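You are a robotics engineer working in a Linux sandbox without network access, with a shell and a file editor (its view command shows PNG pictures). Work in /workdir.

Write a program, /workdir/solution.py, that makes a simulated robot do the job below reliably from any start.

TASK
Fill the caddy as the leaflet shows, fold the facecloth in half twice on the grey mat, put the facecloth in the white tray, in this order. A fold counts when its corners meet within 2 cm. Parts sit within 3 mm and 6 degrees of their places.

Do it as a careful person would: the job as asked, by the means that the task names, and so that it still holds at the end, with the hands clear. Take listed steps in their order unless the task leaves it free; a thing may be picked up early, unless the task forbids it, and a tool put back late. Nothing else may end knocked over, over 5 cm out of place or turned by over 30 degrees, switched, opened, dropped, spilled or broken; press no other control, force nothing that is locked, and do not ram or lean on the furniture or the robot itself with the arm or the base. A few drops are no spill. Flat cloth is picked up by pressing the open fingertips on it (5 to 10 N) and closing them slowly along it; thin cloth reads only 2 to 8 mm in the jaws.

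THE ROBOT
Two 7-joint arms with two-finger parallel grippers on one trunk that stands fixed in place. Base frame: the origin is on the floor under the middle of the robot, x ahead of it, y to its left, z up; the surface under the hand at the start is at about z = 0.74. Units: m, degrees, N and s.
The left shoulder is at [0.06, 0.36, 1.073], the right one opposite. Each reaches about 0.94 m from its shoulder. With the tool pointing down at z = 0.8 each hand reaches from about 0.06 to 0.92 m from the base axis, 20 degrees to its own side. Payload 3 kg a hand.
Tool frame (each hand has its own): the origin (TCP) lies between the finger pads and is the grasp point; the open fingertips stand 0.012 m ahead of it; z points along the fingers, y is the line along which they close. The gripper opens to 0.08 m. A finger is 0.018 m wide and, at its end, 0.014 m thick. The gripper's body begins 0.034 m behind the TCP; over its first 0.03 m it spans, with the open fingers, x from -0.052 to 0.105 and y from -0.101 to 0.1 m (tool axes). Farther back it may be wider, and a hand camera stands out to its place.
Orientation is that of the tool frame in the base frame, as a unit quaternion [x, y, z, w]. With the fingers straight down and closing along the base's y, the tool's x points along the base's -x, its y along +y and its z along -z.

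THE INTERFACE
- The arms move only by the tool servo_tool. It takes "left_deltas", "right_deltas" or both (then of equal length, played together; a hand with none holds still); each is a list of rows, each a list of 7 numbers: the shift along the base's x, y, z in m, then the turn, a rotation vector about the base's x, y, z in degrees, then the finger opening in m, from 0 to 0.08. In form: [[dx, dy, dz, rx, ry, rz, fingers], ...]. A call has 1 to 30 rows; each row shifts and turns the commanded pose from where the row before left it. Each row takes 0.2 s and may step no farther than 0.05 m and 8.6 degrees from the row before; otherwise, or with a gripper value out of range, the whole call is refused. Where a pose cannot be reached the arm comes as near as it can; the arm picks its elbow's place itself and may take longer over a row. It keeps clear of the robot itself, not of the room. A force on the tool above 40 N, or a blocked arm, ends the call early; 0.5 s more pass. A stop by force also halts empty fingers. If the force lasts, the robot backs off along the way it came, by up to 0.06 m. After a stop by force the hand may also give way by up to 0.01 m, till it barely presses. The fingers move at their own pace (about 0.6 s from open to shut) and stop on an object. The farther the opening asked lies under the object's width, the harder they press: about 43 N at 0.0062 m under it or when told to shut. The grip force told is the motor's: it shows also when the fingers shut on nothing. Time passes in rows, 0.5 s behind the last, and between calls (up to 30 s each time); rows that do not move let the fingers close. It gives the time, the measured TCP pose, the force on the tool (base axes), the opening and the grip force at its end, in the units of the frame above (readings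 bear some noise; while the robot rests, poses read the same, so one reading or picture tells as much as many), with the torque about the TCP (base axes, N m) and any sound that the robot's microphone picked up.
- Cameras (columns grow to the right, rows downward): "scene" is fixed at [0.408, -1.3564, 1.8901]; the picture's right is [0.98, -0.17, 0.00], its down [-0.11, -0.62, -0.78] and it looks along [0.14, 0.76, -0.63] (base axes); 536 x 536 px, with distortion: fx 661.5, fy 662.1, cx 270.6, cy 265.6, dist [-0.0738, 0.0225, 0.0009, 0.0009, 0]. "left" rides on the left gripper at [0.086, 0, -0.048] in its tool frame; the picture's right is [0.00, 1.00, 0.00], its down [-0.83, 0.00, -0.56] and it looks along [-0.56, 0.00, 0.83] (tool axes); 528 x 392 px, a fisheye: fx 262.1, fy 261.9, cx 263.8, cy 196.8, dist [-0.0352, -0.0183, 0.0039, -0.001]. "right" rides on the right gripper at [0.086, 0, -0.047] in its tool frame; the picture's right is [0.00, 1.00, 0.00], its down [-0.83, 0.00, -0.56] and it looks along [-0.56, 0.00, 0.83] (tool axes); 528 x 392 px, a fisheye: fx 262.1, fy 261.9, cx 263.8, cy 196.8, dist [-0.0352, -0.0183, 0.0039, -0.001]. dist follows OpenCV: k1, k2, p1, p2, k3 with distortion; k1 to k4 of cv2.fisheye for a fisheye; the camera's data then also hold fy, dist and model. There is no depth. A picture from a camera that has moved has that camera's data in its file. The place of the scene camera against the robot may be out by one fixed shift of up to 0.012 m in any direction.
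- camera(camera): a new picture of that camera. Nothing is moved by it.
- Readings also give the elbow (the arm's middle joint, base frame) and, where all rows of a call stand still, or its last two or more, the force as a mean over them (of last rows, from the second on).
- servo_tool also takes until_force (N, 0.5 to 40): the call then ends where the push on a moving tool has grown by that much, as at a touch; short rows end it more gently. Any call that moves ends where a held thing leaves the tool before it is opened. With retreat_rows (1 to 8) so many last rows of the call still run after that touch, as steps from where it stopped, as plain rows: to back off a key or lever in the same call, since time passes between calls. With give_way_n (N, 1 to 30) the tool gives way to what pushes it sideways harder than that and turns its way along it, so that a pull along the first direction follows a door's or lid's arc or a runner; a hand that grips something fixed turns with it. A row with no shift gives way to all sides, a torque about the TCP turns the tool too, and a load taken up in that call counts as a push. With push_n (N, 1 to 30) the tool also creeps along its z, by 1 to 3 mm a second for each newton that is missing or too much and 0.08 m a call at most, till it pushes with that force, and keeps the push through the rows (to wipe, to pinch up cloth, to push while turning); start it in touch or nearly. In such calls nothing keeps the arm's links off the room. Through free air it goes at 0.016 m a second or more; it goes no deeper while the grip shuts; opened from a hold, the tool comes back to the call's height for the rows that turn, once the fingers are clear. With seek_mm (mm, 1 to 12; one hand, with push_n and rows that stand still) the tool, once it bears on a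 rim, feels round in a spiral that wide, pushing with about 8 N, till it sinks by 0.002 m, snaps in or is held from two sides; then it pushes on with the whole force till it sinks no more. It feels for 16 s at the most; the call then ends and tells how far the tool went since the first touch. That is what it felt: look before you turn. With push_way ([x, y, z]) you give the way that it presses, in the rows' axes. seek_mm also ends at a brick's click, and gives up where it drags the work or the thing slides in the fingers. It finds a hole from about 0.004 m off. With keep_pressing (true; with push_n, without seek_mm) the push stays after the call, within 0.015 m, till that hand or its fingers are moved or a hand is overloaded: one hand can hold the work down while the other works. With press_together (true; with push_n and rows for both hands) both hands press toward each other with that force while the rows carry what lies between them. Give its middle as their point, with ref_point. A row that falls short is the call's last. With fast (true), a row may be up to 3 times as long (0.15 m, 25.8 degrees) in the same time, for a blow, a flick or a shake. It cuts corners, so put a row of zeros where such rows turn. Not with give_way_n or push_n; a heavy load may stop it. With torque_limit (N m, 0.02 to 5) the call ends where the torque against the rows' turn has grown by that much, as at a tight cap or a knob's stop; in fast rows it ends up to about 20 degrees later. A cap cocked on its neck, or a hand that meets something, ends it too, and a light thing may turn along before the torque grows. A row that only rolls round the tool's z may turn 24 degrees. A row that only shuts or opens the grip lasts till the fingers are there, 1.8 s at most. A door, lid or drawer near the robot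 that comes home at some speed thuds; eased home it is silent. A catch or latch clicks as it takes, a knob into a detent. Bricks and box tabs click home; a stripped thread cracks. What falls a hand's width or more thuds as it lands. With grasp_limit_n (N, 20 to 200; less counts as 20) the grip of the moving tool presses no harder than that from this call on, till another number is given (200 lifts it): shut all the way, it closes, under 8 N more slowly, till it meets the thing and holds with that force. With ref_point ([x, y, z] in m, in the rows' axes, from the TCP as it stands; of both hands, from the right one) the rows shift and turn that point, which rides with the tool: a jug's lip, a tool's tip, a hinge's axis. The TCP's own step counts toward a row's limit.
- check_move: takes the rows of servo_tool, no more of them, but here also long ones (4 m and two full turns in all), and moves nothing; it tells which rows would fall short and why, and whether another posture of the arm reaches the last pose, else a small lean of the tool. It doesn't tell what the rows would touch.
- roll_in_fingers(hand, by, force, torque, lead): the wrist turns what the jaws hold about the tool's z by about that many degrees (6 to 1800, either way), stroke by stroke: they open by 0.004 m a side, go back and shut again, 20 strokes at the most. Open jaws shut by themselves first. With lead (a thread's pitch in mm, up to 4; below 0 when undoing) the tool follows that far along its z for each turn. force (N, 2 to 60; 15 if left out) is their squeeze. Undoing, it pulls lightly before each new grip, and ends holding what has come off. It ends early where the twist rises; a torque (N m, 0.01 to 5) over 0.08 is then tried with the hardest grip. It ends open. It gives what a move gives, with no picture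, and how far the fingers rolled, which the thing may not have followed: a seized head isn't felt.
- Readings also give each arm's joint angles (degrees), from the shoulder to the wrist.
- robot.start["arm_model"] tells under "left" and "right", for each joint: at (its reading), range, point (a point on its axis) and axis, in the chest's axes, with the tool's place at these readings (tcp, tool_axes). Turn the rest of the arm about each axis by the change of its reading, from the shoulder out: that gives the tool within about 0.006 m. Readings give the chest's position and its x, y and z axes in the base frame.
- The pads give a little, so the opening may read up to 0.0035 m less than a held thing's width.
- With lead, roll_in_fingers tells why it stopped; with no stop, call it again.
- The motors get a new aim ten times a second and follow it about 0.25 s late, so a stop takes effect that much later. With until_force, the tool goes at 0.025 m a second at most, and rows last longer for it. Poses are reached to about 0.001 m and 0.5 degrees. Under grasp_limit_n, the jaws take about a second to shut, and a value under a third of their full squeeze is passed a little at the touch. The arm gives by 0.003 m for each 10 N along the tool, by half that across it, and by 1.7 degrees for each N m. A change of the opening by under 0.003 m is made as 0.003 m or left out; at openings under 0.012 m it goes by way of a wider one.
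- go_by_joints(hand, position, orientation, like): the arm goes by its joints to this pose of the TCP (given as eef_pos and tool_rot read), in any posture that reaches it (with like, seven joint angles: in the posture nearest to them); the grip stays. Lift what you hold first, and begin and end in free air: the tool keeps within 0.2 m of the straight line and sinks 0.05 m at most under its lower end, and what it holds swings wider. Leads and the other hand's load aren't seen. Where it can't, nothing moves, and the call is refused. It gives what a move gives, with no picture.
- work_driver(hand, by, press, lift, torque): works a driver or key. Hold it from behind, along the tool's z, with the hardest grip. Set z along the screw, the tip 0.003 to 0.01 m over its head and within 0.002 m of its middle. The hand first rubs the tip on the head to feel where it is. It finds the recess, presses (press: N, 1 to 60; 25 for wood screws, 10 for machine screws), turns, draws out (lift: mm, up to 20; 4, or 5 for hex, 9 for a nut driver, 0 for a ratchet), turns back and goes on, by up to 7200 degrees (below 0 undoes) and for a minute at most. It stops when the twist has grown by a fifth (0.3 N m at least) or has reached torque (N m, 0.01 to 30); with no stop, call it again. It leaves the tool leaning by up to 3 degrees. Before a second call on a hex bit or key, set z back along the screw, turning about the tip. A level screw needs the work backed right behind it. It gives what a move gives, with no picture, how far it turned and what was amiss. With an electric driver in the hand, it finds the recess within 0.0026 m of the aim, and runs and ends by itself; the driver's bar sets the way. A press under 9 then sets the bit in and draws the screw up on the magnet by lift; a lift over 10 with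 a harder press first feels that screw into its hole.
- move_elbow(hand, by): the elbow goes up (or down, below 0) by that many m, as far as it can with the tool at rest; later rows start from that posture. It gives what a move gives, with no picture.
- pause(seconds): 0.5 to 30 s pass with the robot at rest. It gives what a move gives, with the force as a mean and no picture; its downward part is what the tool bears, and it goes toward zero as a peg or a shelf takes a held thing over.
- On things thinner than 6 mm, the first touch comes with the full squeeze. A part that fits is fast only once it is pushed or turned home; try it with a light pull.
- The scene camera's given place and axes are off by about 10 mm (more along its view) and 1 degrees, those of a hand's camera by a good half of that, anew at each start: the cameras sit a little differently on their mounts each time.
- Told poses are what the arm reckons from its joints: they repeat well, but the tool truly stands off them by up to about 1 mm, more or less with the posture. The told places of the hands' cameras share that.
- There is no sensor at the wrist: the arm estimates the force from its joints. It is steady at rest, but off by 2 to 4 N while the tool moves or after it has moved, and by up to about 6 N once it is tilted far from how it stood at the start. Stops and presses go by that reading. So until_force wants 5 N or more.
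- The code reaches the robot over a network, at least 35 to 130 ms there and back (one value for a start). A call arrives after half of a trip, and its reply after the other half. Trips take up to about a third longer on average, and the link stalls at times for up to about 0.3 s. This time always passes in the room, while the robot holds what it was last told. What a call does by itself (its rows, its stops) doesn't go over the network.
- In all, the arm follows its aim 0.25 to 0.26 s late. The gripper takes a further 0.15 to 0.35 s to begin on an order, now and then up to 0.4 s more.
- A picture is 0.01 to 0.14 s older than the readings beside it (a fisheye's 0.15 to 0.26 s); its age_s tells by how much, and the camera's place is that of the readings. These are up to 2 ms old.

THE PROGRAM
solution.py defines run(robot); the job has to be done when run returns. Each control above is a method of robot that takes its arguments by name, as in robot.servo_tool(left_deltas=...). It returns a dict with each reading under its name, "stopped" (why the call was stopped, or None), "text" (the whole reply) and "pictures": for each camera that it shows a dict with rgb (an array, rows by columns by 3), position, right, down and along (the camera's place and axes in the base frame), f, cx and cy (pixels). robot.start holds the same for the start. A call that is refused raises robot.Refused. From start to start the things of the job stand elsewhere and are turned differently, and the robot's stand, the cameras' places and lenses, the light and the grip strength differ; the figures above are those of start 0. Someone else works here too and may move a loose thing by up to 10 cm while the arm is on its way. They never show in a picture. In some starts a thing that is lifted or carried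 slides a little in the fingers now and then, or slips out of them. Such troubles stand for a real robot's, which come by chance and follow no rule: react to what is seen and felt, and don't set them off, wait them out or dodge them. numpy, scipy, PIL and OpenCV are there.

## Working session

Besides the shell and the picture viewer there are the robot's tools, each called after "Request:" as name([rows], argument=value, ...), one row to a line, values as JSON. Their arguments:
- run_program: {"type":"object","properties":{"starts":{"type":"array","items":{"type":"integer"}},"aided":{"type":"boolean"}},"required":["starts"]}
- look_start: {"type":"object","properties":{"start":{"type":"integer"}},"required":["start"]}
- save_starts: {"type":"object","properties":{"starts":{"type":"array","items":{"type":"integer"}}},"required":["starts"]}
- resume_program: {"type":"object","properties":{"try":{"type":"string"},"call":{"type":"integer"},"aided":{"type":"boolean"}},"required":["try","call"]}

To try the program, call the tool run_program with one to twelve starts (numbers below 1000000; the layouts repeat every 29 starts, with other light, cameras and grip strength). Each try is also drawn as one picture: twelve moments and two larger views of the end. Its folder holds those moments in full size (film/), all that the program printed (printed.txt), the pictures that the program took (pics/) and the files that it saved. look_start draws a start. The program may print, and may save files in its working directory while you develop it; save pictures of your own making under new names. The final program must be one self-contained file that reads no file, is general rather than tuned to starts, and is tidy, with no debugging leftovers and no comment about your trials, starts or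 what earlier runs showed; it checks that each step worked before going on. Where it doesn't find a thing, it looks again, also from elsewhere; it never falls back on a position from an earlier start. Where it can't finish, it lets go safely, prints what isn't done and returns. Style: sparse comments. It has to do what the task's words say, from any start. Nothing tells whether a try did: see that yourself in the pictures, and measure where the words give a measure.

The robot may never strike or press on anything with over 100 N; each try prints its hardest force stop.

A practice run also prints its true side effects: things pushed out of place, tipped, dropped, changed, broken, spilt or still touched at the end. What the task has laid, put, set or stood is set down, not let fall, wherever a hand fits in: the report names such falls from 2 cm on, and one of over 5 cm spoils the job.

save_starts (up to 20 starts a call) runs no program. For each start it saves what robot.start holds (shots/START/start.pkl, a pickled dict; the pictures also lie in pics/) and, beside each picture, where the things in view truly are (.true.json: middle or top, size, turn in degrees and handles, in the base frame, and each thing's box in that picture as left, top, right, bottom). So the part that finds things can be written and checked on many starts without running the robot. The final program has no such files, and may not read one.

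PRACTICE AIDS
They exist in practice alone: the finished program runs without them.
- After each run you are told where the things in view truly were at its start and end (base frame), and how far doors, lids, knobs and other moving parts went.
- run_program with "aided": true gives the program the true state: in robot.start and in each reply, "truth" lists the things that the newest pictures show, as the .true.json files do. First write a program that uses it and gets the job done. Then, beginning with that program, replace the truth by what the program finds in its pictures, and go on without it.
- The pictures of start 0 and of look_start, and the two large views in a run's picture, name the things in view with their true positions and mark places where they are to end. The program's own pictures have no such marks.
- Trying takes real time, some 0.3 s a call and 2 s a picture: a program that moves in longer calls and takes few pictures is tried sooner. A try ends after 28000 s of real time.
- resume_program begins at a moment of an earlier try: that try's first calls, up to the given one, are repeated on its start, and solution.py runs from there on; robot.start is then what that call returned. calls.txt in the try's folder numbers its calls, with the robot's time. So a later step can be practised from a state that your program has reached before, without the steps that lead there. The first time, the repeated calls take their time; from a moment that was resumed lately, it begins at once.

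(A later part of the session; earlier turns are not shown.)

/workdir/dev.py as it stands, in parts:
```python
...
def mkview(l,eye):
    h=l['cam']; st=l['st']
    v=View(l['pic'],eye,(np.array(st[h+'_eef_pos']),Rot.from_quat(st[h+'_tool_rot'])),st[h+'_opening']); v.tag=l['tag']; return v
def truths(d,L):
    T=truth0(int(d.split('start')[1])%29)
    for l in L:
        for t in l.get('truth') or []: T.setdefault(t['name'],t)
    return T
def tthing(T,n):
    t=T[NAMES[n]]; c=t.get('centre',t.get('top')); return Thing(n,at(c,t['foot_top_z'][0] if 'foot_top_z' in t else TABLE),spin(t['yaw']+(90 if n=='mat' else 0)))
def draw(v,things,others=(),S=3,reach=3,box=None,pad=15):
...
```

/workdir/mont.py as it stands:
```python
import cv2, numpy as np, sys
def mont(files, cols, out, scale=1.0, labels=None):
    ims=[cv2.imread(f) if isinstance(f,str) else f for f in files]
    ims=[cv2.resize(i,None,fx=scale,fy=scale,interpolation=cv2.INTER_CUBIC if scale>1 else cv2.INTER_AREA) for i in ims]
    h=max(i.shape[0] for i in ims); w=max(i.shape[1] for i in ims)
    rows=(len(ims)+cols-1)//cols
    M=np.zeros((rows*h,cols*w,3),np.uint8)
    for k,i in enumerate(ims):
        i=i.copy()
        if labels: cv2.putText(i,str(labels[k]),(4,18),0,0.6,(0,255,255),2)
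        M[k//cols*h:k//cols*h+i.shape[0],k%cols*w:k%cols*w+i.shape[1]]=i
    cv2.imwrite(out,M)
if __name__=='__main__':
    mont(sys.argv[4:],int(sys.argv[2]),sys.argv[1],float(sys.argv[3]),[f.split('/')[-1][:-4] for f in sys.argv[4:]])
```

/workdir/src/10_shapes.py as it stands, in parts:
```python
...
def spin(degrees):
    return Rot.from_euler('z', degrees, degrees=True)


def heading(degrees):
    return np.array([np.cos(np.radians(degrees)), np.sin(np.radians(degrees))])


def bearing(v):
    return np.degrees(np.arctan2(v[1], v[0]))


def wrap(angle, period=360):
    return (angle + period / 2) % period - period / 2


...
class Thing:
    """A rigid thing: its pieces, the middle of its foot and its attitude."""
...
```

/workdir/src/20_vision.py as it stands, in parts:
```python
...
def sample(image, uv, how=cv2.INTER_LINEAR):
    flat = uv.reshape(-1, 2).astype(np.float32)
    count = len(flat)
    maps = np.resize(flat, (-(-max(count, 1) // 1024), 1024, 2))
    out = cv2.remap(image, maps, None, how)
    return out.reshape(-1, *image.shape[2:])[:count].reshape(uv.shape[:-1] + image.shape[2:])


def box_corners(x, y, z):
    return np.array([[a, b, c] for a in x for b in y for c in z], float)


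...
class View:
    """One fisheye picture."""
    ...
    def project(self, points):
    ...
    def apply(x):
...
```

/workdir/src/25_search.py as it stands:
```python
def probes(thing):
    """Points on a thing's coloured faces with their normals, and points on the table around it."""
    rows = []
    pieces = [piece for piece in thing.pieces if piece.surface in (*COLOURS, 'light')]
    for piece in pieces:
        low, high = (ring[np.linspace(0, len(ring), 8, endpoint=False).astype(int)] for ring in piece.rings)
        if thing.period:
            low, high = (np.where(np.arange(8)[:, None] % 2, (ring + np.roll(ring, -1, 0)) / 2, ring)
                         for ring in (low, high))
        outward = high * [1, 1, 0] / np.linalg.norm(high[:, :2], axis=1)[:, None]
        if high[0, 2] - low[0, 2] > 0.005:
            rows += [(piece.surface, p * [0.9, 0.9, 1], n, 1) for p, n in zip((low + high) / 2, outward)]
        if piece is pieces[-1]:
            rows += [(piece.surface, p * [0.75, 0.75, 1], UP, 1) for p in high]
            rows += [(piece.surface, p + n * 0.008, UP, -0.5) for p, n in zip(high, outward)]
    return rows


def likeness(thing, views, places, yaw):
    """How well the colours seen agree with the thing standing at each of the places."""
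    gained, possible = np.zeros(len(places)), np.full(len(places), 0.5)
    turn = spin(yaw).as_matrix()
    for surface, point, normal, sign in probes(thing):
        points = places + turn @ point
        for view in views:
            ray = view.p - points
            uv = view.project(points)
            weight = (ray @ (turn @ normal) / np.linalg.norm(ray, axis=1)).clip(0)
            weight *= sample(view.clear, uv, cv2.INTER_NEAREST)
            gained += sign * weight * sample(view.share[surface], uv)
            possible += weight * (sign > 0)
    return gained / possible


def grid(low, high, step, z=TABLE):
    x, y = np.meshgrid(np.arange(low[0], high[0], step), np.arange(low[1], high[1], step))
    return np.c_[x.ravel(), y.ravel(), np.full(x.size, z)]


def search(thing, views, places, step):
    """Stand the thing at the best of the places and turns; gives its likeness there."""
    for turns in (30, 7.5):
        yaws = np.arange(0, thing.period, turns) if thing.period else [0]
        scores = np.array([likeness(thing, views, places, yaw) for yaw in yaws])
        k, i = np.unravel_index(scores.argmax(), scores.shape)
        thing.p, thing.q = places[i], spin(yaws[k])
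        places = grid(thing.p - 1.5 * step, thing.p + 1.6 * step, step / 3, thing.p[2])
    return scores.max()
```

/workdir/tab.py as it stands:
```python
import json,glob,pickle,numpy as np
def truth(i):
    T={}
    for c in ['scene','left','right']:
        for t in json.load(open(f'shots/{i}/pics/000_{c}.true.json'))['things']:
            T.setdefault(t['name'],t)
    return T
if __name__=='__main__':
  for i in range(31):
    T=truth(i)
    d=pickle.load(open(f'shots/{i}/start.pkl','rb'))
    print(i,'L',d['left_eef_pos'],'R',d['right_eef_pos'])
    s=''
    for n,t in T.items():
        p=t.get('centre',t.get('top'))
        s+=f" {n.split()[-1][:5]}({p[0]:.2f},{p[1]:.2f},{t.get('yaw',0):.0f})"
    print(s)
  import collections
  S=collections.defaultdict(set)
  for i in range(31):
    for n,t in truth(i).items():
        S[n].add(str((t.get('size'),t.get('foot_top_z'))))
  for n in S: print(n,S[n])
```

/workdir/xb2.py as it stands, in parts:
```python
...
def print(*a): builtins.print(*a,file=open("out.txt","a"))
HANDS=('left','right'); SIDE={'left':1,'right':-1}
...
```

View /workdir/v/a.png

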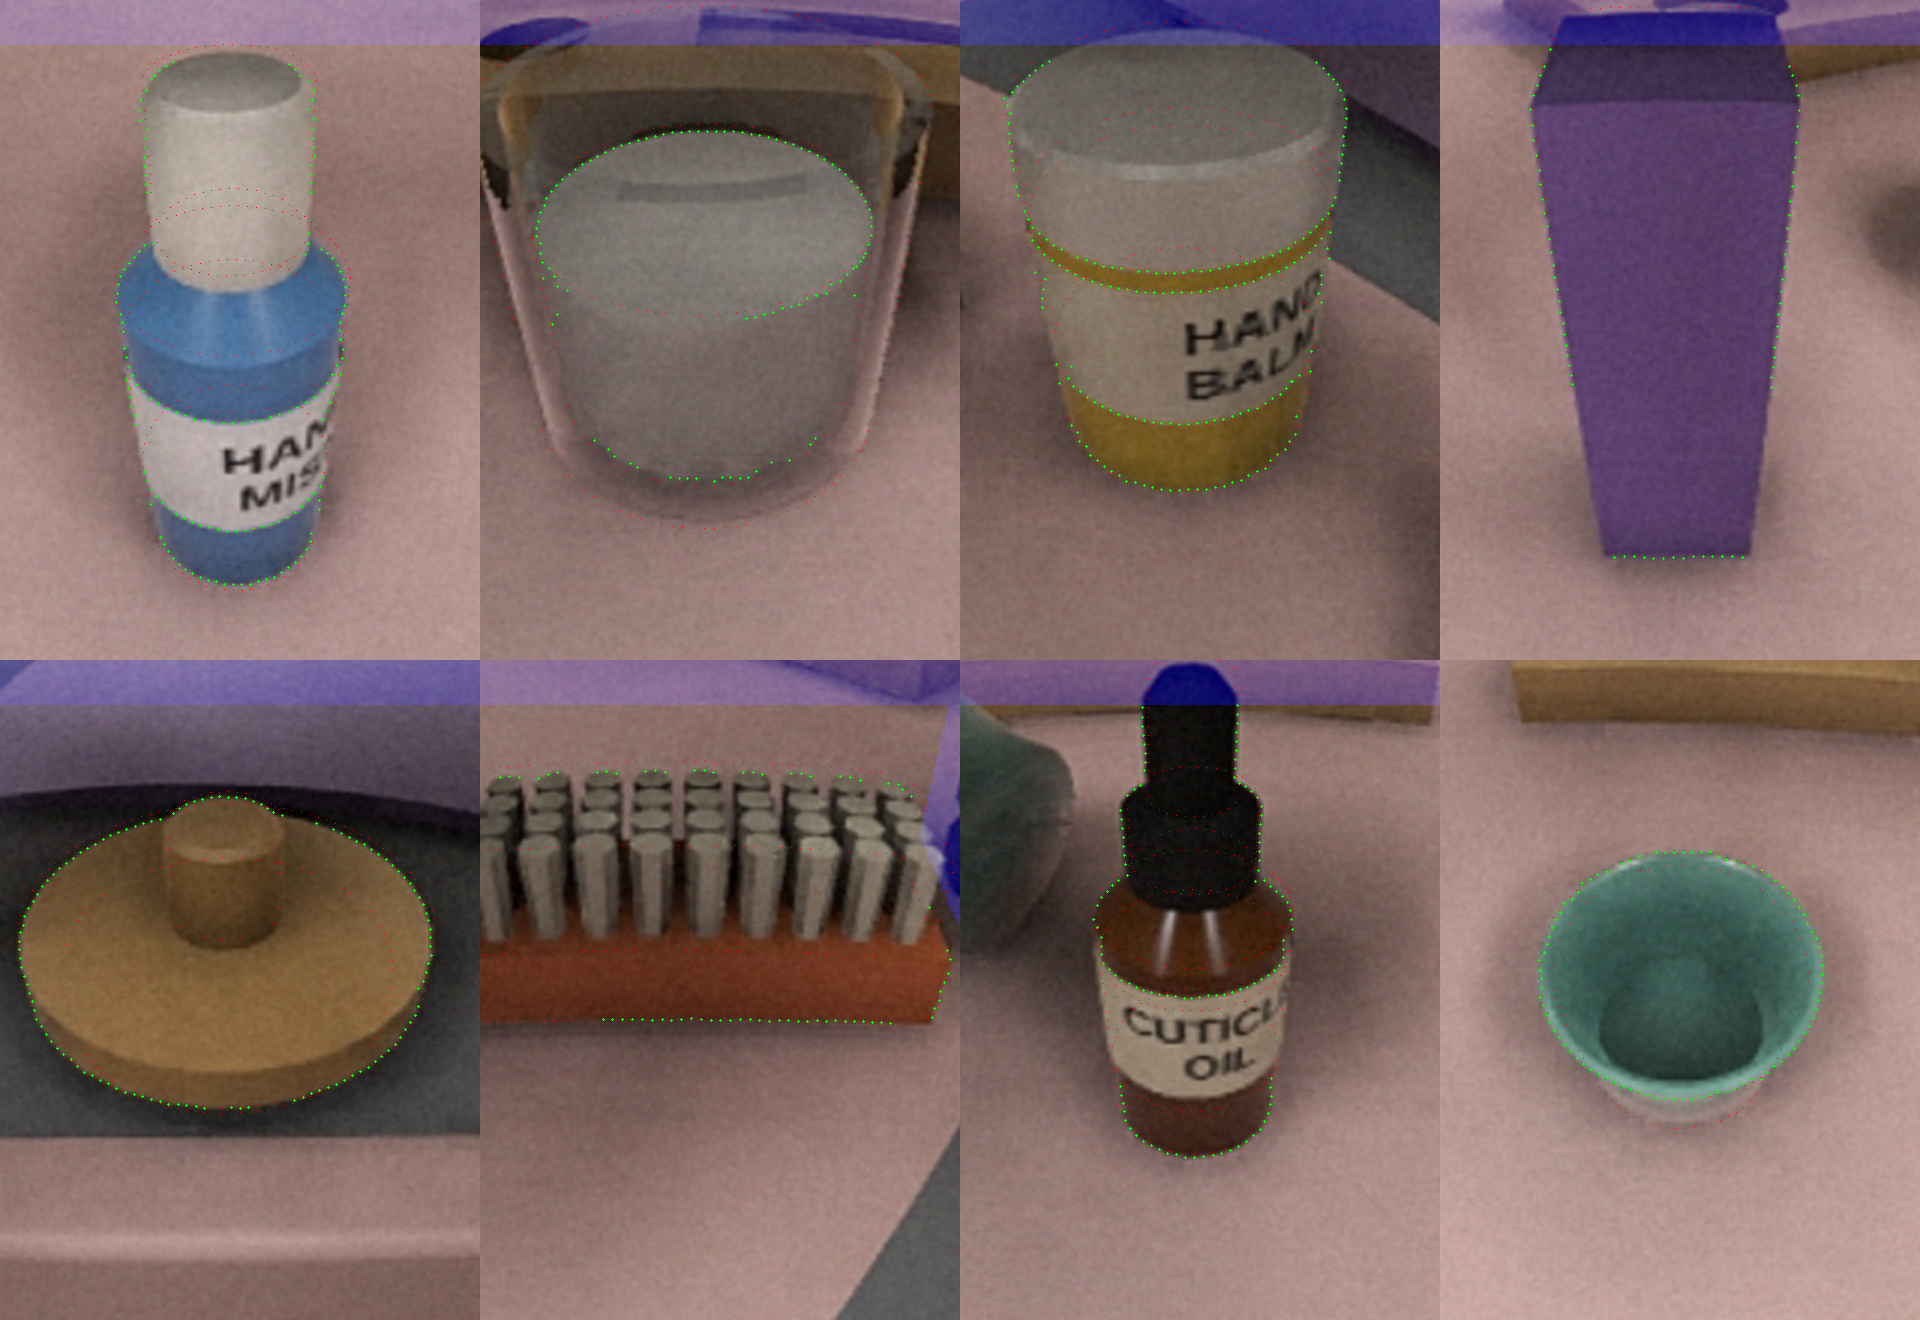

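```bash
cd /workdir; python3 - <<'E'
import pickle,glob,numpy as np
from tab import truth
S={}
for f in sorted(glob.glob('runs/*/log.pkl')):
    k=int(f.split('start')[1].split('/')[0])%29
    if k in S: continue
    try: L=pickle.load(open(f,'rb'))
    except Exception: continue
    for l in L:
        for t in l.get('truth') or []:
            if 'leaflet' in t['name']: S[k]=t
for k,t in sorted(S.items()): print(k,{a:b for a,b in t.items() if a not in('box','name')},truth(k)['manicure caddy']['centre'],truth(k)['grey mat']['top'])
E
cat > t4.py <<'E'
from dev import *
C=pickle.load(open('v/cal.pkl','rb')); ims=[]
for d in sorted(glob.glob('runs/040*')):
    L=pickle.load(open(d+'/log.pkl','rb')); eye=Eye(); eye.error,eye.table=C[d][:2]; l=[l for l in L if l['cam']=='left'][1]; v=mkview(l,eye)
    x,y=np.meshgrid(np.arange(1.15,.70,-.002),np.arange(.55,-.2,-.002),indexing='ij')
    im=sample(v.rgb,v.project(np.stack([x,y,0*x+.74],-1))).astype(np.uint8)[...,::-1].copy()
    for X in (.9,1.0): cv2.line(im,(0,int((1.15-X)/.002)),(400,int((1.15-X)/.002)),(0,255,255),1)
    ims.append(im)
mont(ims,4,'v/a.png',1.0,[int(d[-2:])%29 for d in sorted(glob.glob('runs/040*'))])
E
python3 t4.py
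```

```text
0 {'centre': [1.023, -0.044, 0.873], 'size': [0.42, 0.193, 0.265], 'yaw': -76.0, 'tilt': 0, 'foot_top_z': [0.74, 1.005]} [0.792, 0.342, 0.752] [0.695, -0.06, 0.74]
1 {'centre': [1.003, 0.054, 0.873], 'size': [0.42, 0.193, 0.265], 'yaw': -84.0, 'tilt': 0, 'foot_top_z': [0.74, 1.005]} [0.786, 0.289, 0.752] [0.695, -0.06, 0.74]
2 {'centre': [1.013, 0.226, 0.873], 'size': [0.42, 0.193, 0.265], 'yaw': -89.0, 'tilt': 0, 'foot_top_z': [0.74, 1.005]} [0.775, 0.412, 0.752] [0.695, -0.01, 0.74]
3 {'centre': [1.049, -0.035, 0.873], 'size': [0.42, 0.193, 0.265], 'yaw': -92.0, 'tilt': 0, 'foot_top_z': [0.74, 1.005]} [0.776, 0.211, 0.752] [0.695, -0.11, 0.74]
5 {'centre': [1.028, 0.144, 0.873], 'size': [0.42, 0.193, 0.265], 'yaw': -87.0, 'tilt': 0, 'foot_top_z': [0.74, 1.005]} [0.818, 0.366, 0.752] [0.695, 0.04, 0.74]
6 {'centre': [1.045, -0.011, 0.873], 'size': [0.42, 0.193, 0.265], 'yaw': -92.0, 'tilt': 0, 'foot_top_z': [0.74, 1.005]} [0.817, 0.246, 0.752] [0.695, -0.06, 0.74]
7 {'centre': [1.049, 0.013, 0.873], 'size': [0.42, 0.193, 0.265], 'yaw': -79.0, 'tilt': 0, 'foot_top_z': [0.74, 1.005]} [0.803, 0.163, 0.752] [0.695, -0.16, 0.74]
8 {'centre': [1.083, 0.219, 0.873], 'size': [0.42, 0.193, 0.265], 'yaw': -83.0, 'tilt': 0, 'foot_top_z': [0.74, 1.005]} [0.851, 0.355, 0.752] [0.745, 0.04, 0.74]
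9 {'centre': [1.056, 0.05, 0.873], 'size': [0.42, 0.193, 0.265], 'yaw': -93.0, 'tilt': 0, 'foot_top_z': [0.74, 1.005]} [0.823, 0.326, 0.752] [0.695, -0.06, 0.74]
11 {'centre': [1.037, 0.104, 0.873], 'size': [0.42, 0.193, 0.265], 'yaw': -81.0, 'tilt': 0, 'foot_top_z': [0.74, 1.005]} [0.785, 0.373, 0.752] [0.695, 0.04, 0.74]
12 {'centre': [1.054, 0.075, 0.873], 'size': [0.42, 0.193, 0.265], 'yaw': -103.0, 'tilt': 0, 'foot_top_z': [0.74, 1.005]} [0.796, 0.247, 0.752] [0.695, -0.06, 0.74]
16 {'centre': [0.993, 0.052, 0.873], 'size': [0.42, 0.193, 0.265], 'yaw': -96.0, 'tilt': 0, 'foot_top_z': [0.74, 1.005]} [0.752, 0.221, 0.752] [0.695, -0.06, 0.74]
19 {'centre': [1.032, 0.021, 0.873], 'size': [0.42, 0.193, 0.265], 'yaw': -101.0, 'tilt': 0, 'foot_top_z': [0.74, 1.005]} [0.801, 0.151, 0.752] [0.695, -0.16, 0.74]
20 {'centre': [1.104, 0.182, 0.873], 'size': [0.42, 0.193, 0.265], 'yaw': -84.0, 'tilt': 0, 'foot_top_z': [0.74, 1.005]} [0.846, 0.371, 0.752] [0.745, 0.04, 0.74]
21 {'centre': [1.036, 0.026, 0.873], 'size': [0.42, 0.193, 0.265], 'yaw': -88.0, 'tilt': 0, 'foot_top_z': [0.74, 1.005]} [0.806, 0.32, 0.752] [0.695, -0.01, 0.74]
22 {'centre': [1.018, 0.112, 0.873], 'size': [0.42, 0.193, 0.265], 'yaw': -87.0, 'tilt': 0, 'foot_top_z': [0.74, 1.005]} [0.803, 0.282, 0.752] [0.695, -0.06, 0.74]
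24 {'centre': [1.0, 0.115, 0.873], 'size': [0.42, 0.193, 0.265], 'yaw': -84.0, 'tilt': 0, 'foot_top_z': [0.74, 1.005]} [0.789, 0.262, 0.752] [0.695, -0.11, 0.74]
25 {'centre': [1.044, -0.058, 0.873], 'size': [0.42, 0.193, 0.265], 'yaw': -108.0, 'tilt': 0, 'foot_top_z': [0.74, 1.005]} [0.776, 0.332, 0.752] [0.695, -0.11, 0.74]
27 {'centre': [1.031, 0.063, 0.873], 'size': [0.42, 0.193, 0.265], 'yaw': -90.0, 'tilt': 0, 'foot_top_z': [0.74, 1.005]} [0.8, 0.335, 0.752] [0.695, 0.04, 0.74]
```

View /workdir/v/a.png

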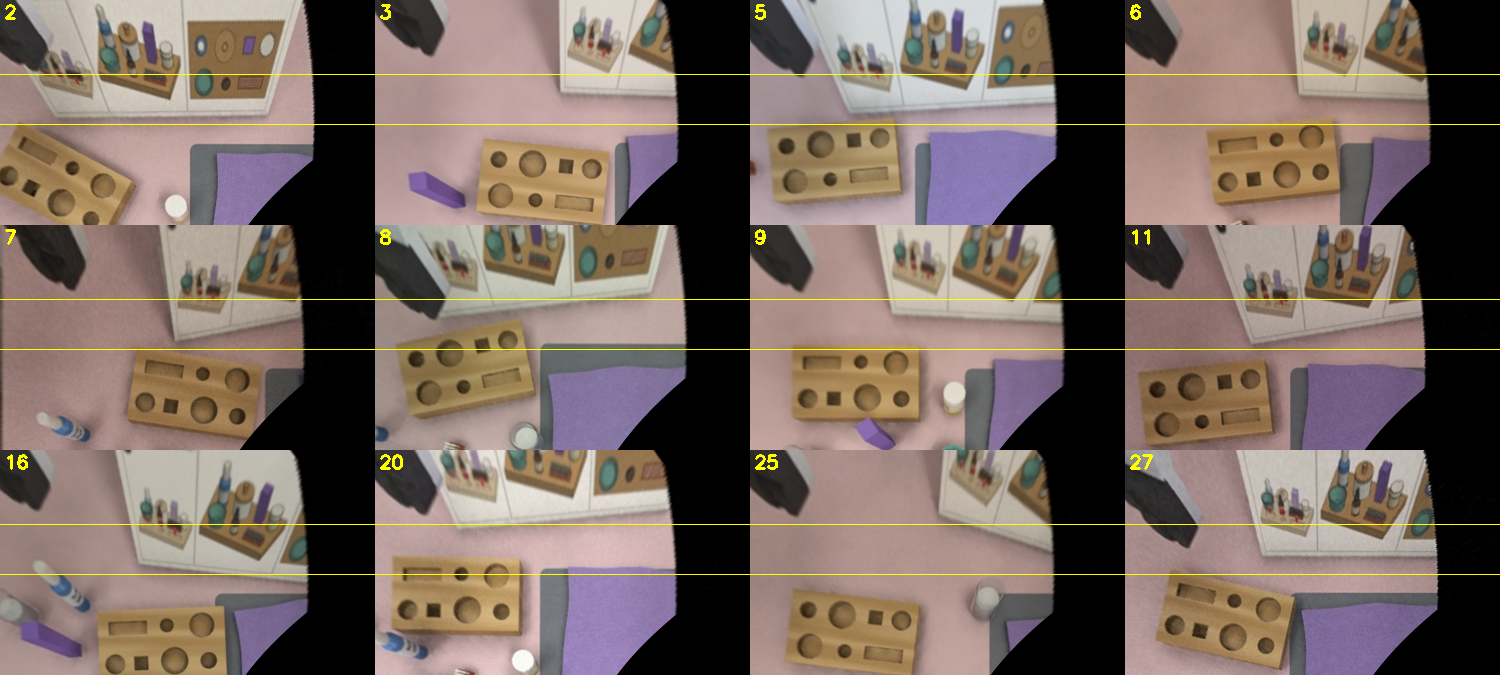

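```bash
cd /workdir; cat > src/30_arms.py <<'E'


class Trouble(Exception):
    """A step that didn't work."""


def attitude(yaw=0.0, pitch=0.0):
    """Fingers down and closing along y, then leaning away from the camera's side and turned about the vertical."""
    return Rot.from_euler('ZY', [yaw, -pitch], degrees=True) * Rot.from_quat([0, 1, 0, 0])


def leaning(q, towards, degrees):
    """The attitude q with the wrist moved over towards a level direction."""
    return Rot.from_rotvec(np.radians(degrees) * np.array([-towards[1], towards[0], 0])) * q


def shoulder(hand):
    return np.array([0.06, 0.36 * SIDE[hand], 1.073])


def spare_reach(hand, p, q):
    fingers = q.apply(UP)
    wrist = p - 0.207 * fingers - shoulder(hand)
    along = (wrist * fingers).sum(-1)
    across = np.sqrt(np.maximum((wrist ** 2).sum(-1) - along ** 2, 0))
    return 0.708 - np.hypot(along, across - 0.088)


def yaw_of(hand, q):
    """The turn of a hand about the vertical, within the range of its wrist."""
    middle = -40 * SIDE[hand]
    return wrap(bearing(q.apply([0, 1, 0])) - 90 - middle) + middle


class Arms:
    """Moves both hands through absolute poses and takes their pictures."""

    def __init__(self, robot):
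        self.robot = robot
        self.state = robot.start
        self.aim = {hand: self.pose(hand) for hand in HANDS}
        self.asked = {hand: 0.08 for hand in HANDS}
        self.eyes = {hand: Eye() for hand in HANDS}

    def pose(self, hand):
        return np.array(self.state[hand + '_eef_pos']), Rot.from_quat(self.state[hand + '_tool_rot'])

    def opening(self, hand):
        return self.state[hand + '_opening']

    def look(self, hand):
        picture = self.robot.camera(camera=hand)['pictures'][hand]
        return View(picture, self.eyes[hand], self.pose(hand), self.opening(hand))

    def rows(self, paths, step, rest):
        rows = {hand: [] for hand in paths}
        for leg in zip(*paths.values()):
            plans, count = {}, 1
            for hand, (p, q, opening) in zip(paths, leg):
                p0, q0 = self.aim[hand]
                p, q = p0 if p is None else np.array(p, float), q0 if q is None else q
                turn = yaw_of(hand, q) - yaw_of(hand, q0)
                lean = (spin(-turn) * q * q0.inv()).as_rotvec()
                angle = np.hypot(turn, np.degrees(np.linalg.norm(lean))) + 0.1 * abs(turn) * np.linalg.norm(lean)
                count = max(count, int(np.ceil(max(np.linalg.norm(p - p0) / step, angle / 7.5) - 1e-6)))
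                plans[hand] = (p - p0, q0, turn, lean)
                self.aim[hand] = (p, q)
                if opening is not None:
                    self.asked[hand] = float(np.clip(opening, 0, 0.08))
            for hand, (shift, q0, turn, lean) in plans.items():
                way = [spin(turn * t) * Rot.from_rotvec(lean * t) * q0 for t in np.linspace(0, 1, count + 1)]
                rows[hand] += [[*(shift / count), *(b * a.inv()).as_rotvec(degrees=True), self.asked[hand]]
                               for a, b in zip(way, way[1:])]
        return {hand: rows[hand] + [[0] * 6 + [self.asked[hand]]] * rest for hand in paths}

    def move(self, paths, step=0.04, rest=0, **options):
        """Follow waypoints (position, attitude, opening; None keeps it). Gives why it ended early, or None."""
        rows = self.rows(paths, step, rest)
        for i in range(0, len(rows[next(iter(paths))]), 30):
            self.state = self.robot.servo_tool(**{hand + '_deltas': rows[hand][i:i + 30] for hand in paths}, **options)
            if self.state['stopped']:
                break
        why = self.state['stopped']
        for hand in paths:
            p, q = self.pose(hand)
            off = np.linalg.norm(p - self.aim[hand][0])
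            free = np.linalg.norm(self.state[hand + '_contact_force']) < 5
            if 'push_n' not in options and (off > 0.008 or (q * self.aim[hand][1].inv()).magnitude() > 0.07):
                why = why or 'the arm fell short'
            if why or 'push_n' in options or (free and off > 0.0015):
                self.aim[hand] = (p, q)
        return why

    def go(self, hand, p=None, q=None, opening=None, **options):
        return self.move({hand: [(p, q, opening)]}, **options)

    def travel(self, paths, **options):
        why = self.move(paths, **options)
        if why:
            raise Trouble(why)

    def shift(self, hand, by, **options):
        return self.go(hand, self.aim[hand][0] + by, **options)
E
cat > src/40_plan.py <<'E'


# Ways to hold each thing: height of the grip over its foot, width there, turn of the hand against the thing,
# and how far from its middle (m, degrees).
GRIPS = {
    'bottle': [(0.076, 0.018, 0, 0)], 'jar': [(0.042, 0.05, 0, 0)], 'block': [(0.072, 0.025, 0, 0)],
    'tub': [(0.044, 0.037, 0, 0)], 'lid': [(0.029, 0.013, 0, 0)], 'dropper': [(0.055, 0.015, 0, 0)],
    'bowl': [(0.031, 0.056, 0, 0)],
    'brush': [(0.025, 0.066, 90, 0), (0.025, 0.021, 0, 0), (0.025, 0.021, 0, 0.015), (0.025, 0.021, 0, -0.015)],
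}


def hand_points(opening):
    """Points over the underside of the gripper, its camera and its fingers, in the tool's frame."""
    half = opening / 2
    parts = [((-0.022, 0.022), (-0.102, 0.102), -0.034), ((-0.033, 0.033), (-0.102, 0.102), -0.05),
             ((-0.053, -0.02), (-0.016, 0.016), -0.038), ((0.072, 0.108), (-0.016, 0.016), -0.042),
             ((0.02, 0.072), (-0.016, 0.016), -0.05)]
    for side in (1, -1):
        parts += [((-0.011, 0.011), (side * half, side * (half + 0.015)), 0.012),
                  ((-0.011, 0.011), (side * half, side * (half + 0.027)), -0.01)]
    return np.vstack([box_corners(*(np.linspace(a, b, int(abs(b - a) / 0.012) + 2) for a, b in (x, y)), [z])
                      for x, y, z in parts])


def gap(points, things):
    """Distance from each point to the nearest of the things, below zero inside one."""
    nearest = np.ones(points.shape[:-1])
    for thing in things:
        local = (points - thing.p) @ thing.q.as_matrix()
        for piece in thing.pieces:
            half = np.ptp(piece.rings[0, :, :2], axis=0) / 2
            if thing.period:
                outside = abs(local[..., :2] - piece.rings[0, :, :2].mean(0)) - half
                level = np.linalg.norm(outside.clip(0), axis=-1) + outside.max(-1).clip(None, 0)
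            else:
                level = np.linalg.norm(local[..., :2], axis=-1) - half[0]
            above = local[..., 2] - piece.rings[1, 0, 2]
            distance = np.hypot(level.clip(0), above.clip(0)) + np.maximum(level, above).clip(None, 0)
            nearest = np.minimum(nearest, distance)
    return nearest


def rate_poses(hand, points, foot, grip, pitch, yaws, things, back):
    """The best of the yaws for holding a thing at foot: its merit, the tool's position and its attitude."""
    height, _, _, offset = grip
    yaws = wrap(yaws + 40 * SIDE[hand]) - 40 * SIDE[hand]
    q = Rot.from_euler('z', yaws[:, None], degrees=True) * attitude(0, pitch)
    p = foot + height * UP + offset * np.c_[heading(yaws).T, 0 * yaws]
    world = np.einsum('kij,nj->kni', q.as_matrix(), points) + p[:, None]
    leaflet = (back + 0.7 * (world[..., 2] - TABLE) - world[..., 0]) * 0.8
    room = np.minimum(gap(world, things), leaflet + 0.01).min(1)
    camera = p + q.apply([0.086, 0, -0.048])
    sight = gap(foot + 0.02 * UP + (camera - foot)[:, None] * np.linspace(0.3, 0.9, 7)[:, None], things).min(1)
    wrist = SIDE[hand] * (yaws - bearing(foot - shoulder(hand)))
    merit = np.minimum(room, 0.008) * 3 + np.minimum(room, 0.02) + 0.2 * sight.clip(-0.01, 0.01) - 4e-5 * abs(wrist)
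    merit += 20 * np.minimum(spare_reach(hand, p, q), 0) - (wrist > 110) - (wrist < -195)
    best = merit.argmax()
    return merit[best], p[best], q[best], room[best]


def plan_transfer(hand, thing, goal, things, back):
    """Choose grip, lean and yaws for taking a thing and standing it at goal, clear of the other things."""
    plans = []
    for grip in GRIPS[thing.name]:
        turns = np.arange(0, 360, thing.period or 7.5)
        for pitch in (0, 5, -5, 10, -10, 15, -15, 20):
            take, put = (rate_poses(hand, hand_points(min(grip[1] + spare, 0.08)), t.p, grip, pitch,
                                    turns + (t.yaw + grip[2] if t.period else 0), things, back)
                         for t, spare in ((thing, 0.024), (goal, 0.012)))
            plans.append((take[0] + put[0] - 4e-4 * abs(pitch) - 0.3 * abs(grip[3]), grip, pitch, take, put))
    return max(plans, key=lambda plan: plan[0])


def seat_of(name, caddy):
    """The thing as it stands once it is in its place."""
    u, v, _, depth = POCKETS['jar' if name == 'lid' else name]
    rise = 0.043 if name == 'lid' else 0
    return Thing(name, caddy.world(np.array([u, v, 24 - depth]) / 1000) + rise * UP, caddy.q)
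E
cat > t5.py <<'E'
from dev import *
import itertools
for k in range(29):
    T=truth0(k); c=tthing(T,'caddy'); TH={n:tthing(T,n) for n in GRIPS if n!='lid'}; TH['lid']=Thing('lid',[.6,0.05,.745])
    back=max(c.world(c.pieces[0].rings[0])[:,0].max(),T['grey mat']['top'][0]+.17)+.015; o=f'{k:2d} {c.yaw:4.0f}'
    for n in ['jar','bottle','tub','block','lid','brush','dropper','bowl']:
        g=seat_of(n,c); m,grip,pitch,a,b=plan_transfer('left',TH[n],g,[c]+[t for u,t in TH.items() if u!=n and not(n=='lid' and u=='jar') and (u!='lid' or t.p[2]>.76)],back)
        sp=min(spare_reach('left',*a[1:3]),spare_reach('left',*b[1:3]))
        o+=f" |{n[:3]}{GRIPS[n].index(grip) if n=='brush' else ''} {'p%d '%pitch if pitch else ''}{yaw_of('left',a[2]):.0f}>{yaw_of('left',b[2]):.0f} {a[3]*1000:.0f},{b[3]*1000:.0f}"+(f' R{sp*1000:.0f}' if sp<0 else '')
        TH[n]=g
    print(o)
E
time python3 t5.py
```

```text
 0   83 |jar -15>0 24,18 |bot 15>45 37,21 |tub -22>8 51,20 |blo p5 -1>-97 43,24 |lid -30>52 44,24 |bru3 p10 -7>-97 26,4 |dro 15>-8 29,16 |bow p-5 0>-45 114,8
 1  -92 |jar -22>-8 20,18 |bot 15>52 61,21 |tub -15>-15 28,20 |blo 55>-92 73,23 |lid -30>-52 44,20 |bru2 p-15 -52>-92 25,4 |dro -15>0 54,16 |bow p5 0>-38 78,10
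 2   62 |jar -82>15 20,18 |bot 8>22 20,20 |tub -30>8 25,20 |blo 55>62 50,23 |lid -30>30 44,23 |bru3 -67>-118 29,0 |dro -15>-30 53,16 |bow p-5 8>-60 72,8
 3  -96 |jar -30>-8 18,18 |bot 0>45 30,20 |tub -15>-15 24,20 |blo 6>-96 30,23 |lid -68>-60 24,23 |bru0 p10 37>-6 45,5 |dro -22>-8 30,16 |bow p5 -8>-38 118,8
 4  -82 |jar p5 -52>-8 24,17 |bot p5 8>-45 69,20 |tub p20 52>-15 14,17 |blo p10 1>8 62,2 |lid p5 -30>-45 71,23 |bru0 p10 4>8 8,5 |dro 8>8 21,16 |bow p5 8>-30 98,8
 5  -85 |jar -22>0 23,18 |bot -8>60 48,22 |tub p5 -30>-8 24,19 |blo -16>-85 31,23 |lid -30>-45 137,20 |bru0 p10 9>5 7,5 |dro -8>8 157,16 |bow p5 22>-30 123,10
 6   96 |jar -15>-8 29,18 |bot 8>-52 29,22 |tub 22>0 19,20 |blo -74>96 28,23 |lid -30>-45 102,21 |bru2 p-10 -159>96 22,4 |dro p5 -15>15 50,16 |bow p10 0>-15 147,-2
 7   81 |jar -30>-15 24,18 |bot 0>-68 36,22 |tub -22>-8 50,20 |blo 75>81 40,23 |lid -30>-60 52,21 |bru0 p-5 12>-189 25,-3 |dro p5 -8>0 37,16 |bow p10 -8>-30 151,-2
 8  -78 |jar p10 -38>0 23,16 |bot p5 38>0 21,16 |tub p20 -8>-8 68,17 |blo p15 63>12 40,2 |lid p10 -30>-45 180,21 |bru0 p10 74>12 34,5 |dro 22>8 76,16 |bow p5 8>-22 74,10
 9   90 |jar -22>-15 29,18 |bot 8>-60 44,22 |tub -45>8 24,20 |blo -55>90 19,23 |lid -30>-52 33,22 |bru0 p-5 21>-180 17,-3 |dro p5 -15>8 54,16 |bow p5 -22>-30 37,-0
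10  -85 |jar p5 8>-8 16,17 |bot 0>-52 25,21 |tub p5 -22>-15 24,19 |blo 2>-85 53,23 |lid -30>-45 45,20 |bru0 p10 29>5 116,5 |dro 8>0 67,16 |bow p5 -38>-30 21,10
11  -84 |jar 8>0 32,18 |bot 15>60 44,21 |tub 98>-8 22,20 |blo 6>-84 39,23 |lid -30>-45 132,21 |bru0 p10 -33>6 20,5 |dro 0>8 40,16 |bow p5 22>-30 61,10
12  -95 |jar 8>-8 45,18 |bot 0>45 41,20 |tub 60>-15 9,20 |blo -20>-95 87,23 |lid -30>-60 66,23 |bru2 p-10 7>-95 26,4 |dro -8>-8 24,16 |bow p5 0>-38 99,9
13  -90 |jar p-15 -38>-105 18,16 |bot 8>52 30,21 |tub p10 15>-15 40,18 |blo p5 -38>0 48,3 |lid p5 -30>-52 47,23 |bru0 p10 -43>0 74,5 |dro -15>0 24,16 |bow p5 0>-38 93,9
14  -93 |jar p5 0>-15 38,17 |bot p5 -30>-60 24,21 |tub p15 -98>-22 24,18 |blo p10 15>-3 40,2 |lid p10 -38>-60 21,21 |bru2 p-15 -91>-93 23,4 |dro -15>-8 85,16 |bow p5 0>-38 173,10
15  -96 |jar -60>0 22,18 |bot -8>45 40,20 |tub -52>-8 20,20 |blo -25>-96 36,23 |lid -38>52 21,23 |bru0 p10 89>-6 20,5 |dro -22>-8 49,16 |bow p5 -15>-38 124,8
16   92 |jar -75>-15 24,18 |bot 0>-52 33,20 |tub 0>22 30,20 |blo 4>92 34,23 |lid -30>-52 31,23 |bru0 p-15 36>2 32,5 |dro -8>0 35,16 |bow p-5 15>-30 100,8
17  -87 |jar p5 -38>0 21,17 |bot p5 0>52 53,20 |tub p10 -15>-8 32,18 |blo p5 50>3 23,3 |lid p5 -30>-52 102,24 |bru0 p10 -4>3 28,5 |dro -15>0 20,16 |bow p5 15>-30 73,9
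18  -87 |jar 22>-15 20,18 |bot -8>-52 36,21 |tub p-10 -30>-165 21,18 |blo p5 -57>-87 47,15 |lid -30>-52 26,24 |bru0 p10 -16>3 49,5 |dro 0>0 43,16 |bow p5 -15>-30 124,9
19  -94 |jar p5 0>-15 20,17 |bot 0>-60 49,21 |tub p10 -15>-22 20,18 |blo p5 23>-4 49,3 |lid p15 8>-68 1,21 |bru0 p10 17>-4 74,5 |dro 0>-8 33,16 |bow p5 -8>-38 186,10
20   89 |jar 15>0 32,18 |bot 8>-60 44,22 |tub p-5 -30>8 14,19 |blo -4>89 85,23 |lid -30>-52 173,21 |bru0 p15 77>-1 15,-7 |dro p10 8>0 46,15 |bow p10 15>-22 126,-2
21  -99 |jar 30>0 20,18 |bot 0>45 32,21 |tub -68>-8 20,20 |blo -33>-99 37,23 |lid -30>45 102,20 |bru0 p5 -86>-9 16,4 |dro -8>-8 52,16 |bow p5 8>-45 150,10
22  -98 |jar -60>-8 25,18 |bot 8>45 40,21 |tub -15>-15 36,20 |blo 23>-98 57,23 |lid -30>-60 55,21 |bru0 p10 -28>-8 86,5 |dro 0>-8 32,16 |bow p5 0>-45 73,9
23  -93 |jar -45>0 20,18 |bot 15>52 39,22 |tub 8>-8 44,20 |blo 26>-93 47,23 |lid -30>52 100,21 |bru0 p10 -25>-3 16,5 |dro -15>0 128,16 |bow p5 -30>-38 22,10
24  -85 |jar p5 -30>-8 12,17 |bot 0>-52 37,21 |tub -15>-15 36,20 |blo -11>-85 48,23 |lid -8>-45 21,20 |bru0 p10 40>5 72,5 |dro 0>0 136,16 |bow p5 -22>-30 20,10
25  -97 |jar p10 -22>0 41,16 |bot 0>45 45,21 |tub 0>-8 28,20 |blo -2>-97 39,23 |lid -30>52 75,24 |bru0 p10 91>-7 21,5 |dro -8>-8 51,16 |bow p5 8>-45 109,8
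26  -79 |jar 22>0 37,18 |bot 15>-45 28,21 |tub 60>-8 17,20 |blo -95>-79 23,23 |lid -30>-45 77,24 |bru0 p10 62>11 37,5 |dro -8>8 62,16 |bow p5 8>-22 79,10
27   77 |jar -38>0 16,18 |bot 22>38 48,20 |tub -8>8 36,20 |blo -5>77 31,23 |lid -30>45 99,23 |bru0 15>-193 70,0 |dro 22>-15 57,16 |bow p-5 8>-45 128,8
28  -97 |jar 8>0 53,18 |bot 0>45 34,21 |tub -15>-8 21,20 |blo -31>-97 35,23 |lid -30>52 33,24 |bru0 p10 -65>-7 21,5 |dro -8>-8 67,16 |bow p5 -8>-45 43,8
real	2m14.959s
user	2m10.311s
sys	0m4.812s
```

```bash
cd /workdir; python3 - <<'E'
s=open('src/40_plan.py').read()
s=s.replace("""    'bowl': [(0.031, 0.056, 0, 0)],
    'brush': [(0.025, 0.066, 90, 0), (0.025, 0.021, 0, 0), (0.025, 0.021, 0, 0.015), (0.025, 0.021, 0, -0.015)],""","""    'bowl': [(0.036, 0.056, 0, 0)],
    'brush': [(0.026, 0.066, 90, -0.004), (0.026, 0.021, 0, 0.021), (0.026, 0.021, 0, -0.021)],""")
s=s.replace("((-0.033, 0.033), (-0.102, 0.102), -0.05),","((-0.033, 0.033), (-0.04, 0.04), -0.055),")
s=s.replace(" - 0.3 * abs(grip[3])"," - 0.2 * abs(grip[3])")
open('src/40_plan.py','w').write(s)
E
cat > t5.py <<'E'
from dev import *
for k,pull in [(k,0) for k in (0,2,6,7,9,16,20,27,1,4,8,12,14,18)]+[(6,.015),(7,.015),(9,.015),(20,.025),(20,.035)]:
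    T=truth0(k); c=tthing(T,'caddy'); TH={n:tthing(T,n) for n in GRIPS if n!='lid'}; TH['lid']=Thing('lid',[.6,0.05,.745])
    back=max(c.world(c.pieces[0].rings[0])[:,0].max(),T['grey mat']['top'][0]+.17)+.015; o=f'{k:2d} {pull} {c.yaw:4.0f}'; c.p[0]-=pull
    for n in ['bottle','jar','block','tub','lid','brush','bowl','dropper']:
        g=seat_of(n,c)
        if n not in('bottle','jar','lid'):
            m,grip,pitch,a,b=plan_transfer('left',TH[n],g,[c]+[t for u,t in TH.items() if u!=n and not(n=='lid' and u=='jar') and (u!='lid' or t.p[2]>.76)],back)
            sp=min(spare_reach('left',*a[1:3]),spare_reach('left',*b[1:3]))
            o+=f" |{n[:3]}{GRIPS[n].index(grip) if n=='brush' else ''} {'p%d '%pitch if pitch else ''}{yaw_of('left',a[2]):.0f}>{yaw_of('left',b[2]):.0f} {a[3]*1000:.0f},{b[3]*1000:.0f}"+(f' R{sp*1000:.0f}' if sp<0 else '')+(f" v{spare_reach('left',g.p+.03*UP,attitude())*1000:.0f}" if n in('brush','bowl') else '')
        TH[n]=g
    print(o)
E
time python3 t5.py
```

```text
 0 0   83 |blo p5 -1>-97 50,28 |tub p-10 -22>75 48,17 |bru2 -7>-97 31,4 v18 |bow p-5 0>-38 93,15 v29 |dro 15>-8 34,9
 2 0   62 |blo 55>62 50,25 |tub p-10 -15>52 33,17 |bru2 -67>-118 37,4 v13 |bow p-5 8>-60 75,15 v81 |dro -15>0 53,8
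 6 0   96 |blo -74>-84 25,29 |tub p-10 -15>90 41,17 |bru1 p5 21>96 19,4 v6 |bow p10 -22>-15 30,4 v-28 |dro p5 -15>-8 148,9
 7 0   81 |blo 75>-99 40,29 |tub p-10 -22>75 49,17 |bru0 p-5 12>-189 26,1 v-7 |bow p10 -8>-30 27,4 v-21 |dro p5 -8>-15 86,9
 9 0   90 |blo -55>90 19,25 |tub p-10 -45>82 26,17 |bru0 p-5 21>-180 19,1 v-5 |bow p-5 0>-202 25,9 v-12 |dro p5 -15>-8 135,9
16 0   92 |blo 4>-88 42,29 |tub p-10 0>82 24,17 |bru0 p5 36>-178 48,7 v64 |bow p-5 15>-30 102,15 v33 |dro -8>-8 35,9
20 0   89 |blo -4>89 37,25 |tub p-10 -8>82 38,17 |bru0 p-15 -103>-181 15,-4 v-32 |bow p10 8>-22 22,3 v-29 |dro p10 8>-8 80,9
27 0   77 |blo -5>77 31,25 |tub p-10 -8>68 33,17 |bru0 15>-193 71,4 v5 |bow p-5 8>-45 39,15 v28 |dro 22>-15 161,9
 1 0  -92 |blo 55>-92 73,25 |tub p-10 -15>-82 27,17 |bru0 p15 38>-2 10,6 v89 |bow 0>-30 29,14 v96 |dro -15>-8 127,9
 4 0  -82 |blo p10 -89>8 33,6 |tub p20 -15>-45 34,-5 |bru0 p5 4>8 9,7 v21 |bow 8>-22 20,13 v56 |dro 0>0 126,9
 8 0  -78 |blo p15 63>12 40,5 |tub p20 -8>-22 68,-5 |bru0 p5 74>12 35,7 v17 |bow 8>-15 59,14 v46 |dro 22>8 74,9
12 0  -95 |blo -110>-95 24,25 |tub p-10 -15>-98 46,17 |bru0 p5 97>-5 10,7 v73 |bow p5 0>-38 20,15 v81 |dro -8>-8 139,9
14 0  -93 |blo p10 15>-3 24,6 |tub p20 -98>-60 23,-4 |bru1 p-15 -91>-93 25,4 v28 |bow 0>-30 82,14 v53 |dro -15>-8 134,9
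18 0  -87 |blo p5 -57>-87 47,15 |tub p10 -22>-52 23,-0 |bru0 p5 -16>3 50,7 v43 |bow p5 -15>-30 126,15 v87 |dro 0>0 38,9
 6 0.015   96 |blo -74>-84 25,29 |tub p-10 -15>90 41,17 |bru1 p-10 -159>96 21,4 v21 |bow p5 -22>-15 27,7 v-13 |dro -15>0 131,9
 7 0.015   81 |blo 75>-99 40,29 |tub p-10 -22>75 35,17 |bru0 12>-189 28,4 v8 |bow p5 -8>-30 22,7 v-7 |dro -8>-15 68,9
 9 0.015   90 |blo p5 35>-90 11,28 |tub p-10 -45>82 26,17 |bru1 -69>90 42,4 v9 |bow 0>-30 22,12 v2 |dro -15>-8 117,9
20 0.025   89 |blo -4>89 37,25 |tub p-10 0>82 20,17 |bru0 p-5 -103>-181 -8,1 v-7 |bow p5 0>-22 32,7 v-4 |dro p5 8>-8 50,9
20 0.035   89 |blo -4>89 37,25 |tub 0>90 18,13 |bru1 -13>89 5,4 R-0 v3 |bow 0>-30 29,12 v6 |dro 8>-8 37,9
real	0m35.572s
user	0m35.277s
sys	0m0.456s
```

```bash
cd /workdir; python3 - <<'E'
s=open('src/25_search.py').read()
s=s.replace("""            rows += [(piece.surface, p * [0.75, 0.75, 1], UP, 1) for p in high]
""","""            inset = min(0.008, 0.25 * np.linalg.norm(high[:, :2], axis=1).min())
            rows += [(piece.surface, p - n * inset, UP, 1) for p, n in zip(high, outward)]
""")
s=s.replace("""            rows += [(piece.surface, p + n * 0.008, UP, -0.5) for p, n in zip(high, outward)]""","""            rows += [(piece.surface, p + n * 0.01, UP, -0.5) for p, n in zip(high, outward)]""")
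s=s.replace("""            gained += sign * weight * sample(view.share[surface], uv)
""","""            share = sample(view.share[surface], uv)
            if surface == 'grey':
                share += sample(view.share['cloth'], uv)
            gained += sign * weight * share
""")
s=s.replace("""def search(thing, views, places, step):""","""def search(thing, views, places, step, span=None):""")
s=s.replace("""        yaws = np.arange(0, thing.period, turns) if thing.period else [0]
""","""        yaws = np.arange(0, span or thing.period or 1, turns)
""")
open('src/25_search.py','w').write(s)
E
cat > t6.py <<'E'
from dev import *
E={};ims=[]
for d in sorted(glob.glob('runs/040*')):
    L=pickle.load(open(d+'/log.pkl','rb')); T=truths(d,L); t0=time.time()
    eye=Eye(); VV=[mkview(l,eye) for l in L if l['cam']=='right']
    m=Thing('mat'); s=search(m,VV[:4],grid((.6,-.3),(.85,.2),.012),.012,span=1); tm=tthing(T,'mat'); o=f'{d[-2:]} s{s:.2f} {(m.p-tm.p)[:2]*1000}'
    t=Thing('tray'); s=search(t,VV,grid((.58,-.68),(1.0,m.p[1]-.22),.012),.012); tt=tthing(T,'tray'); o+=f' s{s:.2f} {(t.p-tt.p)[:2]*1000} {wrap(t.yaw-tt.yaw,90):.0f}'
    P=grid((.5,-.65),(.9,0.),.007); P=P[gap(P,[t])>0.02]
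    l=Thing('lid'); s=search(l,VV,P,.007); tl=tthing(T,'lid'); o+=f' s{s:.2f} {(l.p-tl.p)[:2]*1000}'
    fit([m,t,l],VV,(.02,.02,0,0,0,10),(12,8,5,3,2),eye=eye)
    print(o,'|',*[f'{a.support:.2f} {(a.p-b.p)[:2]*1000}' for a,b in((m,tm),(t,tt),(l,tl))],f'{m.yaw:.1f} {wrap(t.yaw-tt.yaw,90):.1f}',eye.error[:3]*1000,np.degrees(eye.error[3:]))
    E[d]=(eye.error,eye.table)
    if d[-2:]=='37': ims=[draw(VV[i],[m,t,l],S=2,box=(0,0,528,340)) for i in (0,3)]
mont(ims,2,'v/a.png',0.9); pickle.dump(E,open('v/calR.pkl','wb'))
E
python3 t6.py
```

```text
31 s0.47 [11.  8.] s0.84 [-2.  6.] 6 s0.50 [5.83 1.5 ] | 0.99 [-1.08  0.5 ] 0.69 [ 1.26 -0.31] 0.81 [-1.47 -0.24] 0.1 0.4 [  0.39  -2.64 -23.08] [-0.2  -0.24 -0.02]
32 s0.80 [ 3. -4.] s0.73 [ 32. -21.] -41 s0.59 [-2.83 -3.17] | 0.75 [-0.86 -0.15] 0.63 [ 1.45 -0.27] 0.87 [-0.86 -0.77] 0.0 0.1 [ 7.67  1.   -2.08] [-0.08 -0.56 -0.21]
34 s0.71 [ 3. -2.] s0.89 [ 4. -2.] 8 s0.57 [15.17 -7.17] | 0.69 [-1.82 -0.39] 0.72 [ 1.04 -1.23] 0.85 [-1.43 -1.15] 0.1 0.3 [ 1.88 -4.26 -4.  ] [0.14 0.11 0.17]
35 s0.68 [ 7. -6.] s0.87 [-1. -2.] 10 s0.63 [ -5.17 -15.5 ] | 0.64 [-1.14 -0.75] 0.71 [ 0.63 -2.15] 0.85 [-1.68 -0.55] 0.0 0.2 [ 5.18 -3.71 -3.26] [ 0.02 -0.04 -0.09]
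36 s0.75 [ -1. -14.] s0.74 [ 10. -42.] -44 s0.64 [-1.83 -6.5 ] | 0.50 [-0.49 -0.43] 0.41 [ 8.23 -1.56] 0.81 [ 0.01 -0.46] 0.1 -0.0 [-1.5  -1.1   8.41] [-0.02 -0.13 -0.44]
37 s0.73 [-3.  2.] s0.83 [-9.  4.] 2 s0.65 [ 1.83 -2.83] | 0.95 [-0.28 -0.27] 0.64 [2.26 0.16] 0.86 [ 0.01 -0.51] 0.1 0.4 [0.95 2.03 0.32] [-0.6  -0.18 -0.54]
38 s0.68 [ 3. 10.] s0.83 [-5. 13.] 6 s0.57 [ -63.17 -198.83] | 0.64 [-1.4   0.16] 0.77 [ 1.06 -1.75] 0.17 [ -66.43 -181.45] 0.2 -0.1 [-1.63  2.13 -8.09] [-0.62 -0.28  0.12]
40 s0.77 [3. 6.] s0.84 [-5.  5.] 4 s0.59 [-0.83  1.83] | 0.78 [-0.74 -1.21] 0.76 [ 1.81 -1.86] 0.79 [-1.34 -0.63] -0.0 -0.1 [-5.74 -0.44 -4.17] [-0.59 -0.11 -0.34]
45 s0.70 [-1.  2.] s0.90 [-6.  5.] 4 s0.58 [1.5  5.17] | 0.60 [-0.06  0.21] 0.70 [ 1.43 -0.87] 0.83 [ 0.24 -0.55] 0.0 0.4 [ 3.67 -0.94 -2.24] [-0.54 -0.63 -0.2 ]
49 s0.67 [5. 2.] s0.91 [-5.  4.] 3 s0.66 [ -75.5 -342.5] | 0.78 [-1.06 -0.17] 0.73 [ 0.94 -0.87] 0.20 [ -82.01 -329.64] 0.2 0.6 [ 0.32 -3.8  -8.04] [-0.41  0.16  0.18]
54 s0.67 [3. 8.] s0.91 [7. 0.] 10 s0.60 [  6.5 -11.5] | 0.96 [-1.72  0.95] 0.52 [-0.83  0.41] 0.69 [-1.27  0.88] 0.1 0.6 [ 0.85 -5.95  0.4 ] [-0.22 -0.26  0.67]
56 s0.55 [ 3. 78.] s0.84 [-10.   3.] 6 s0.61 [ 3.5  -1.83] | 0.62 [-0.04 58.48] 0.73 [1.43 1.52] 0.77 [-0.15  1.31] 0.0 -0.2 [  4.86   2.66 -10.27] [ 0.14 -0.59 -0.09]
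```

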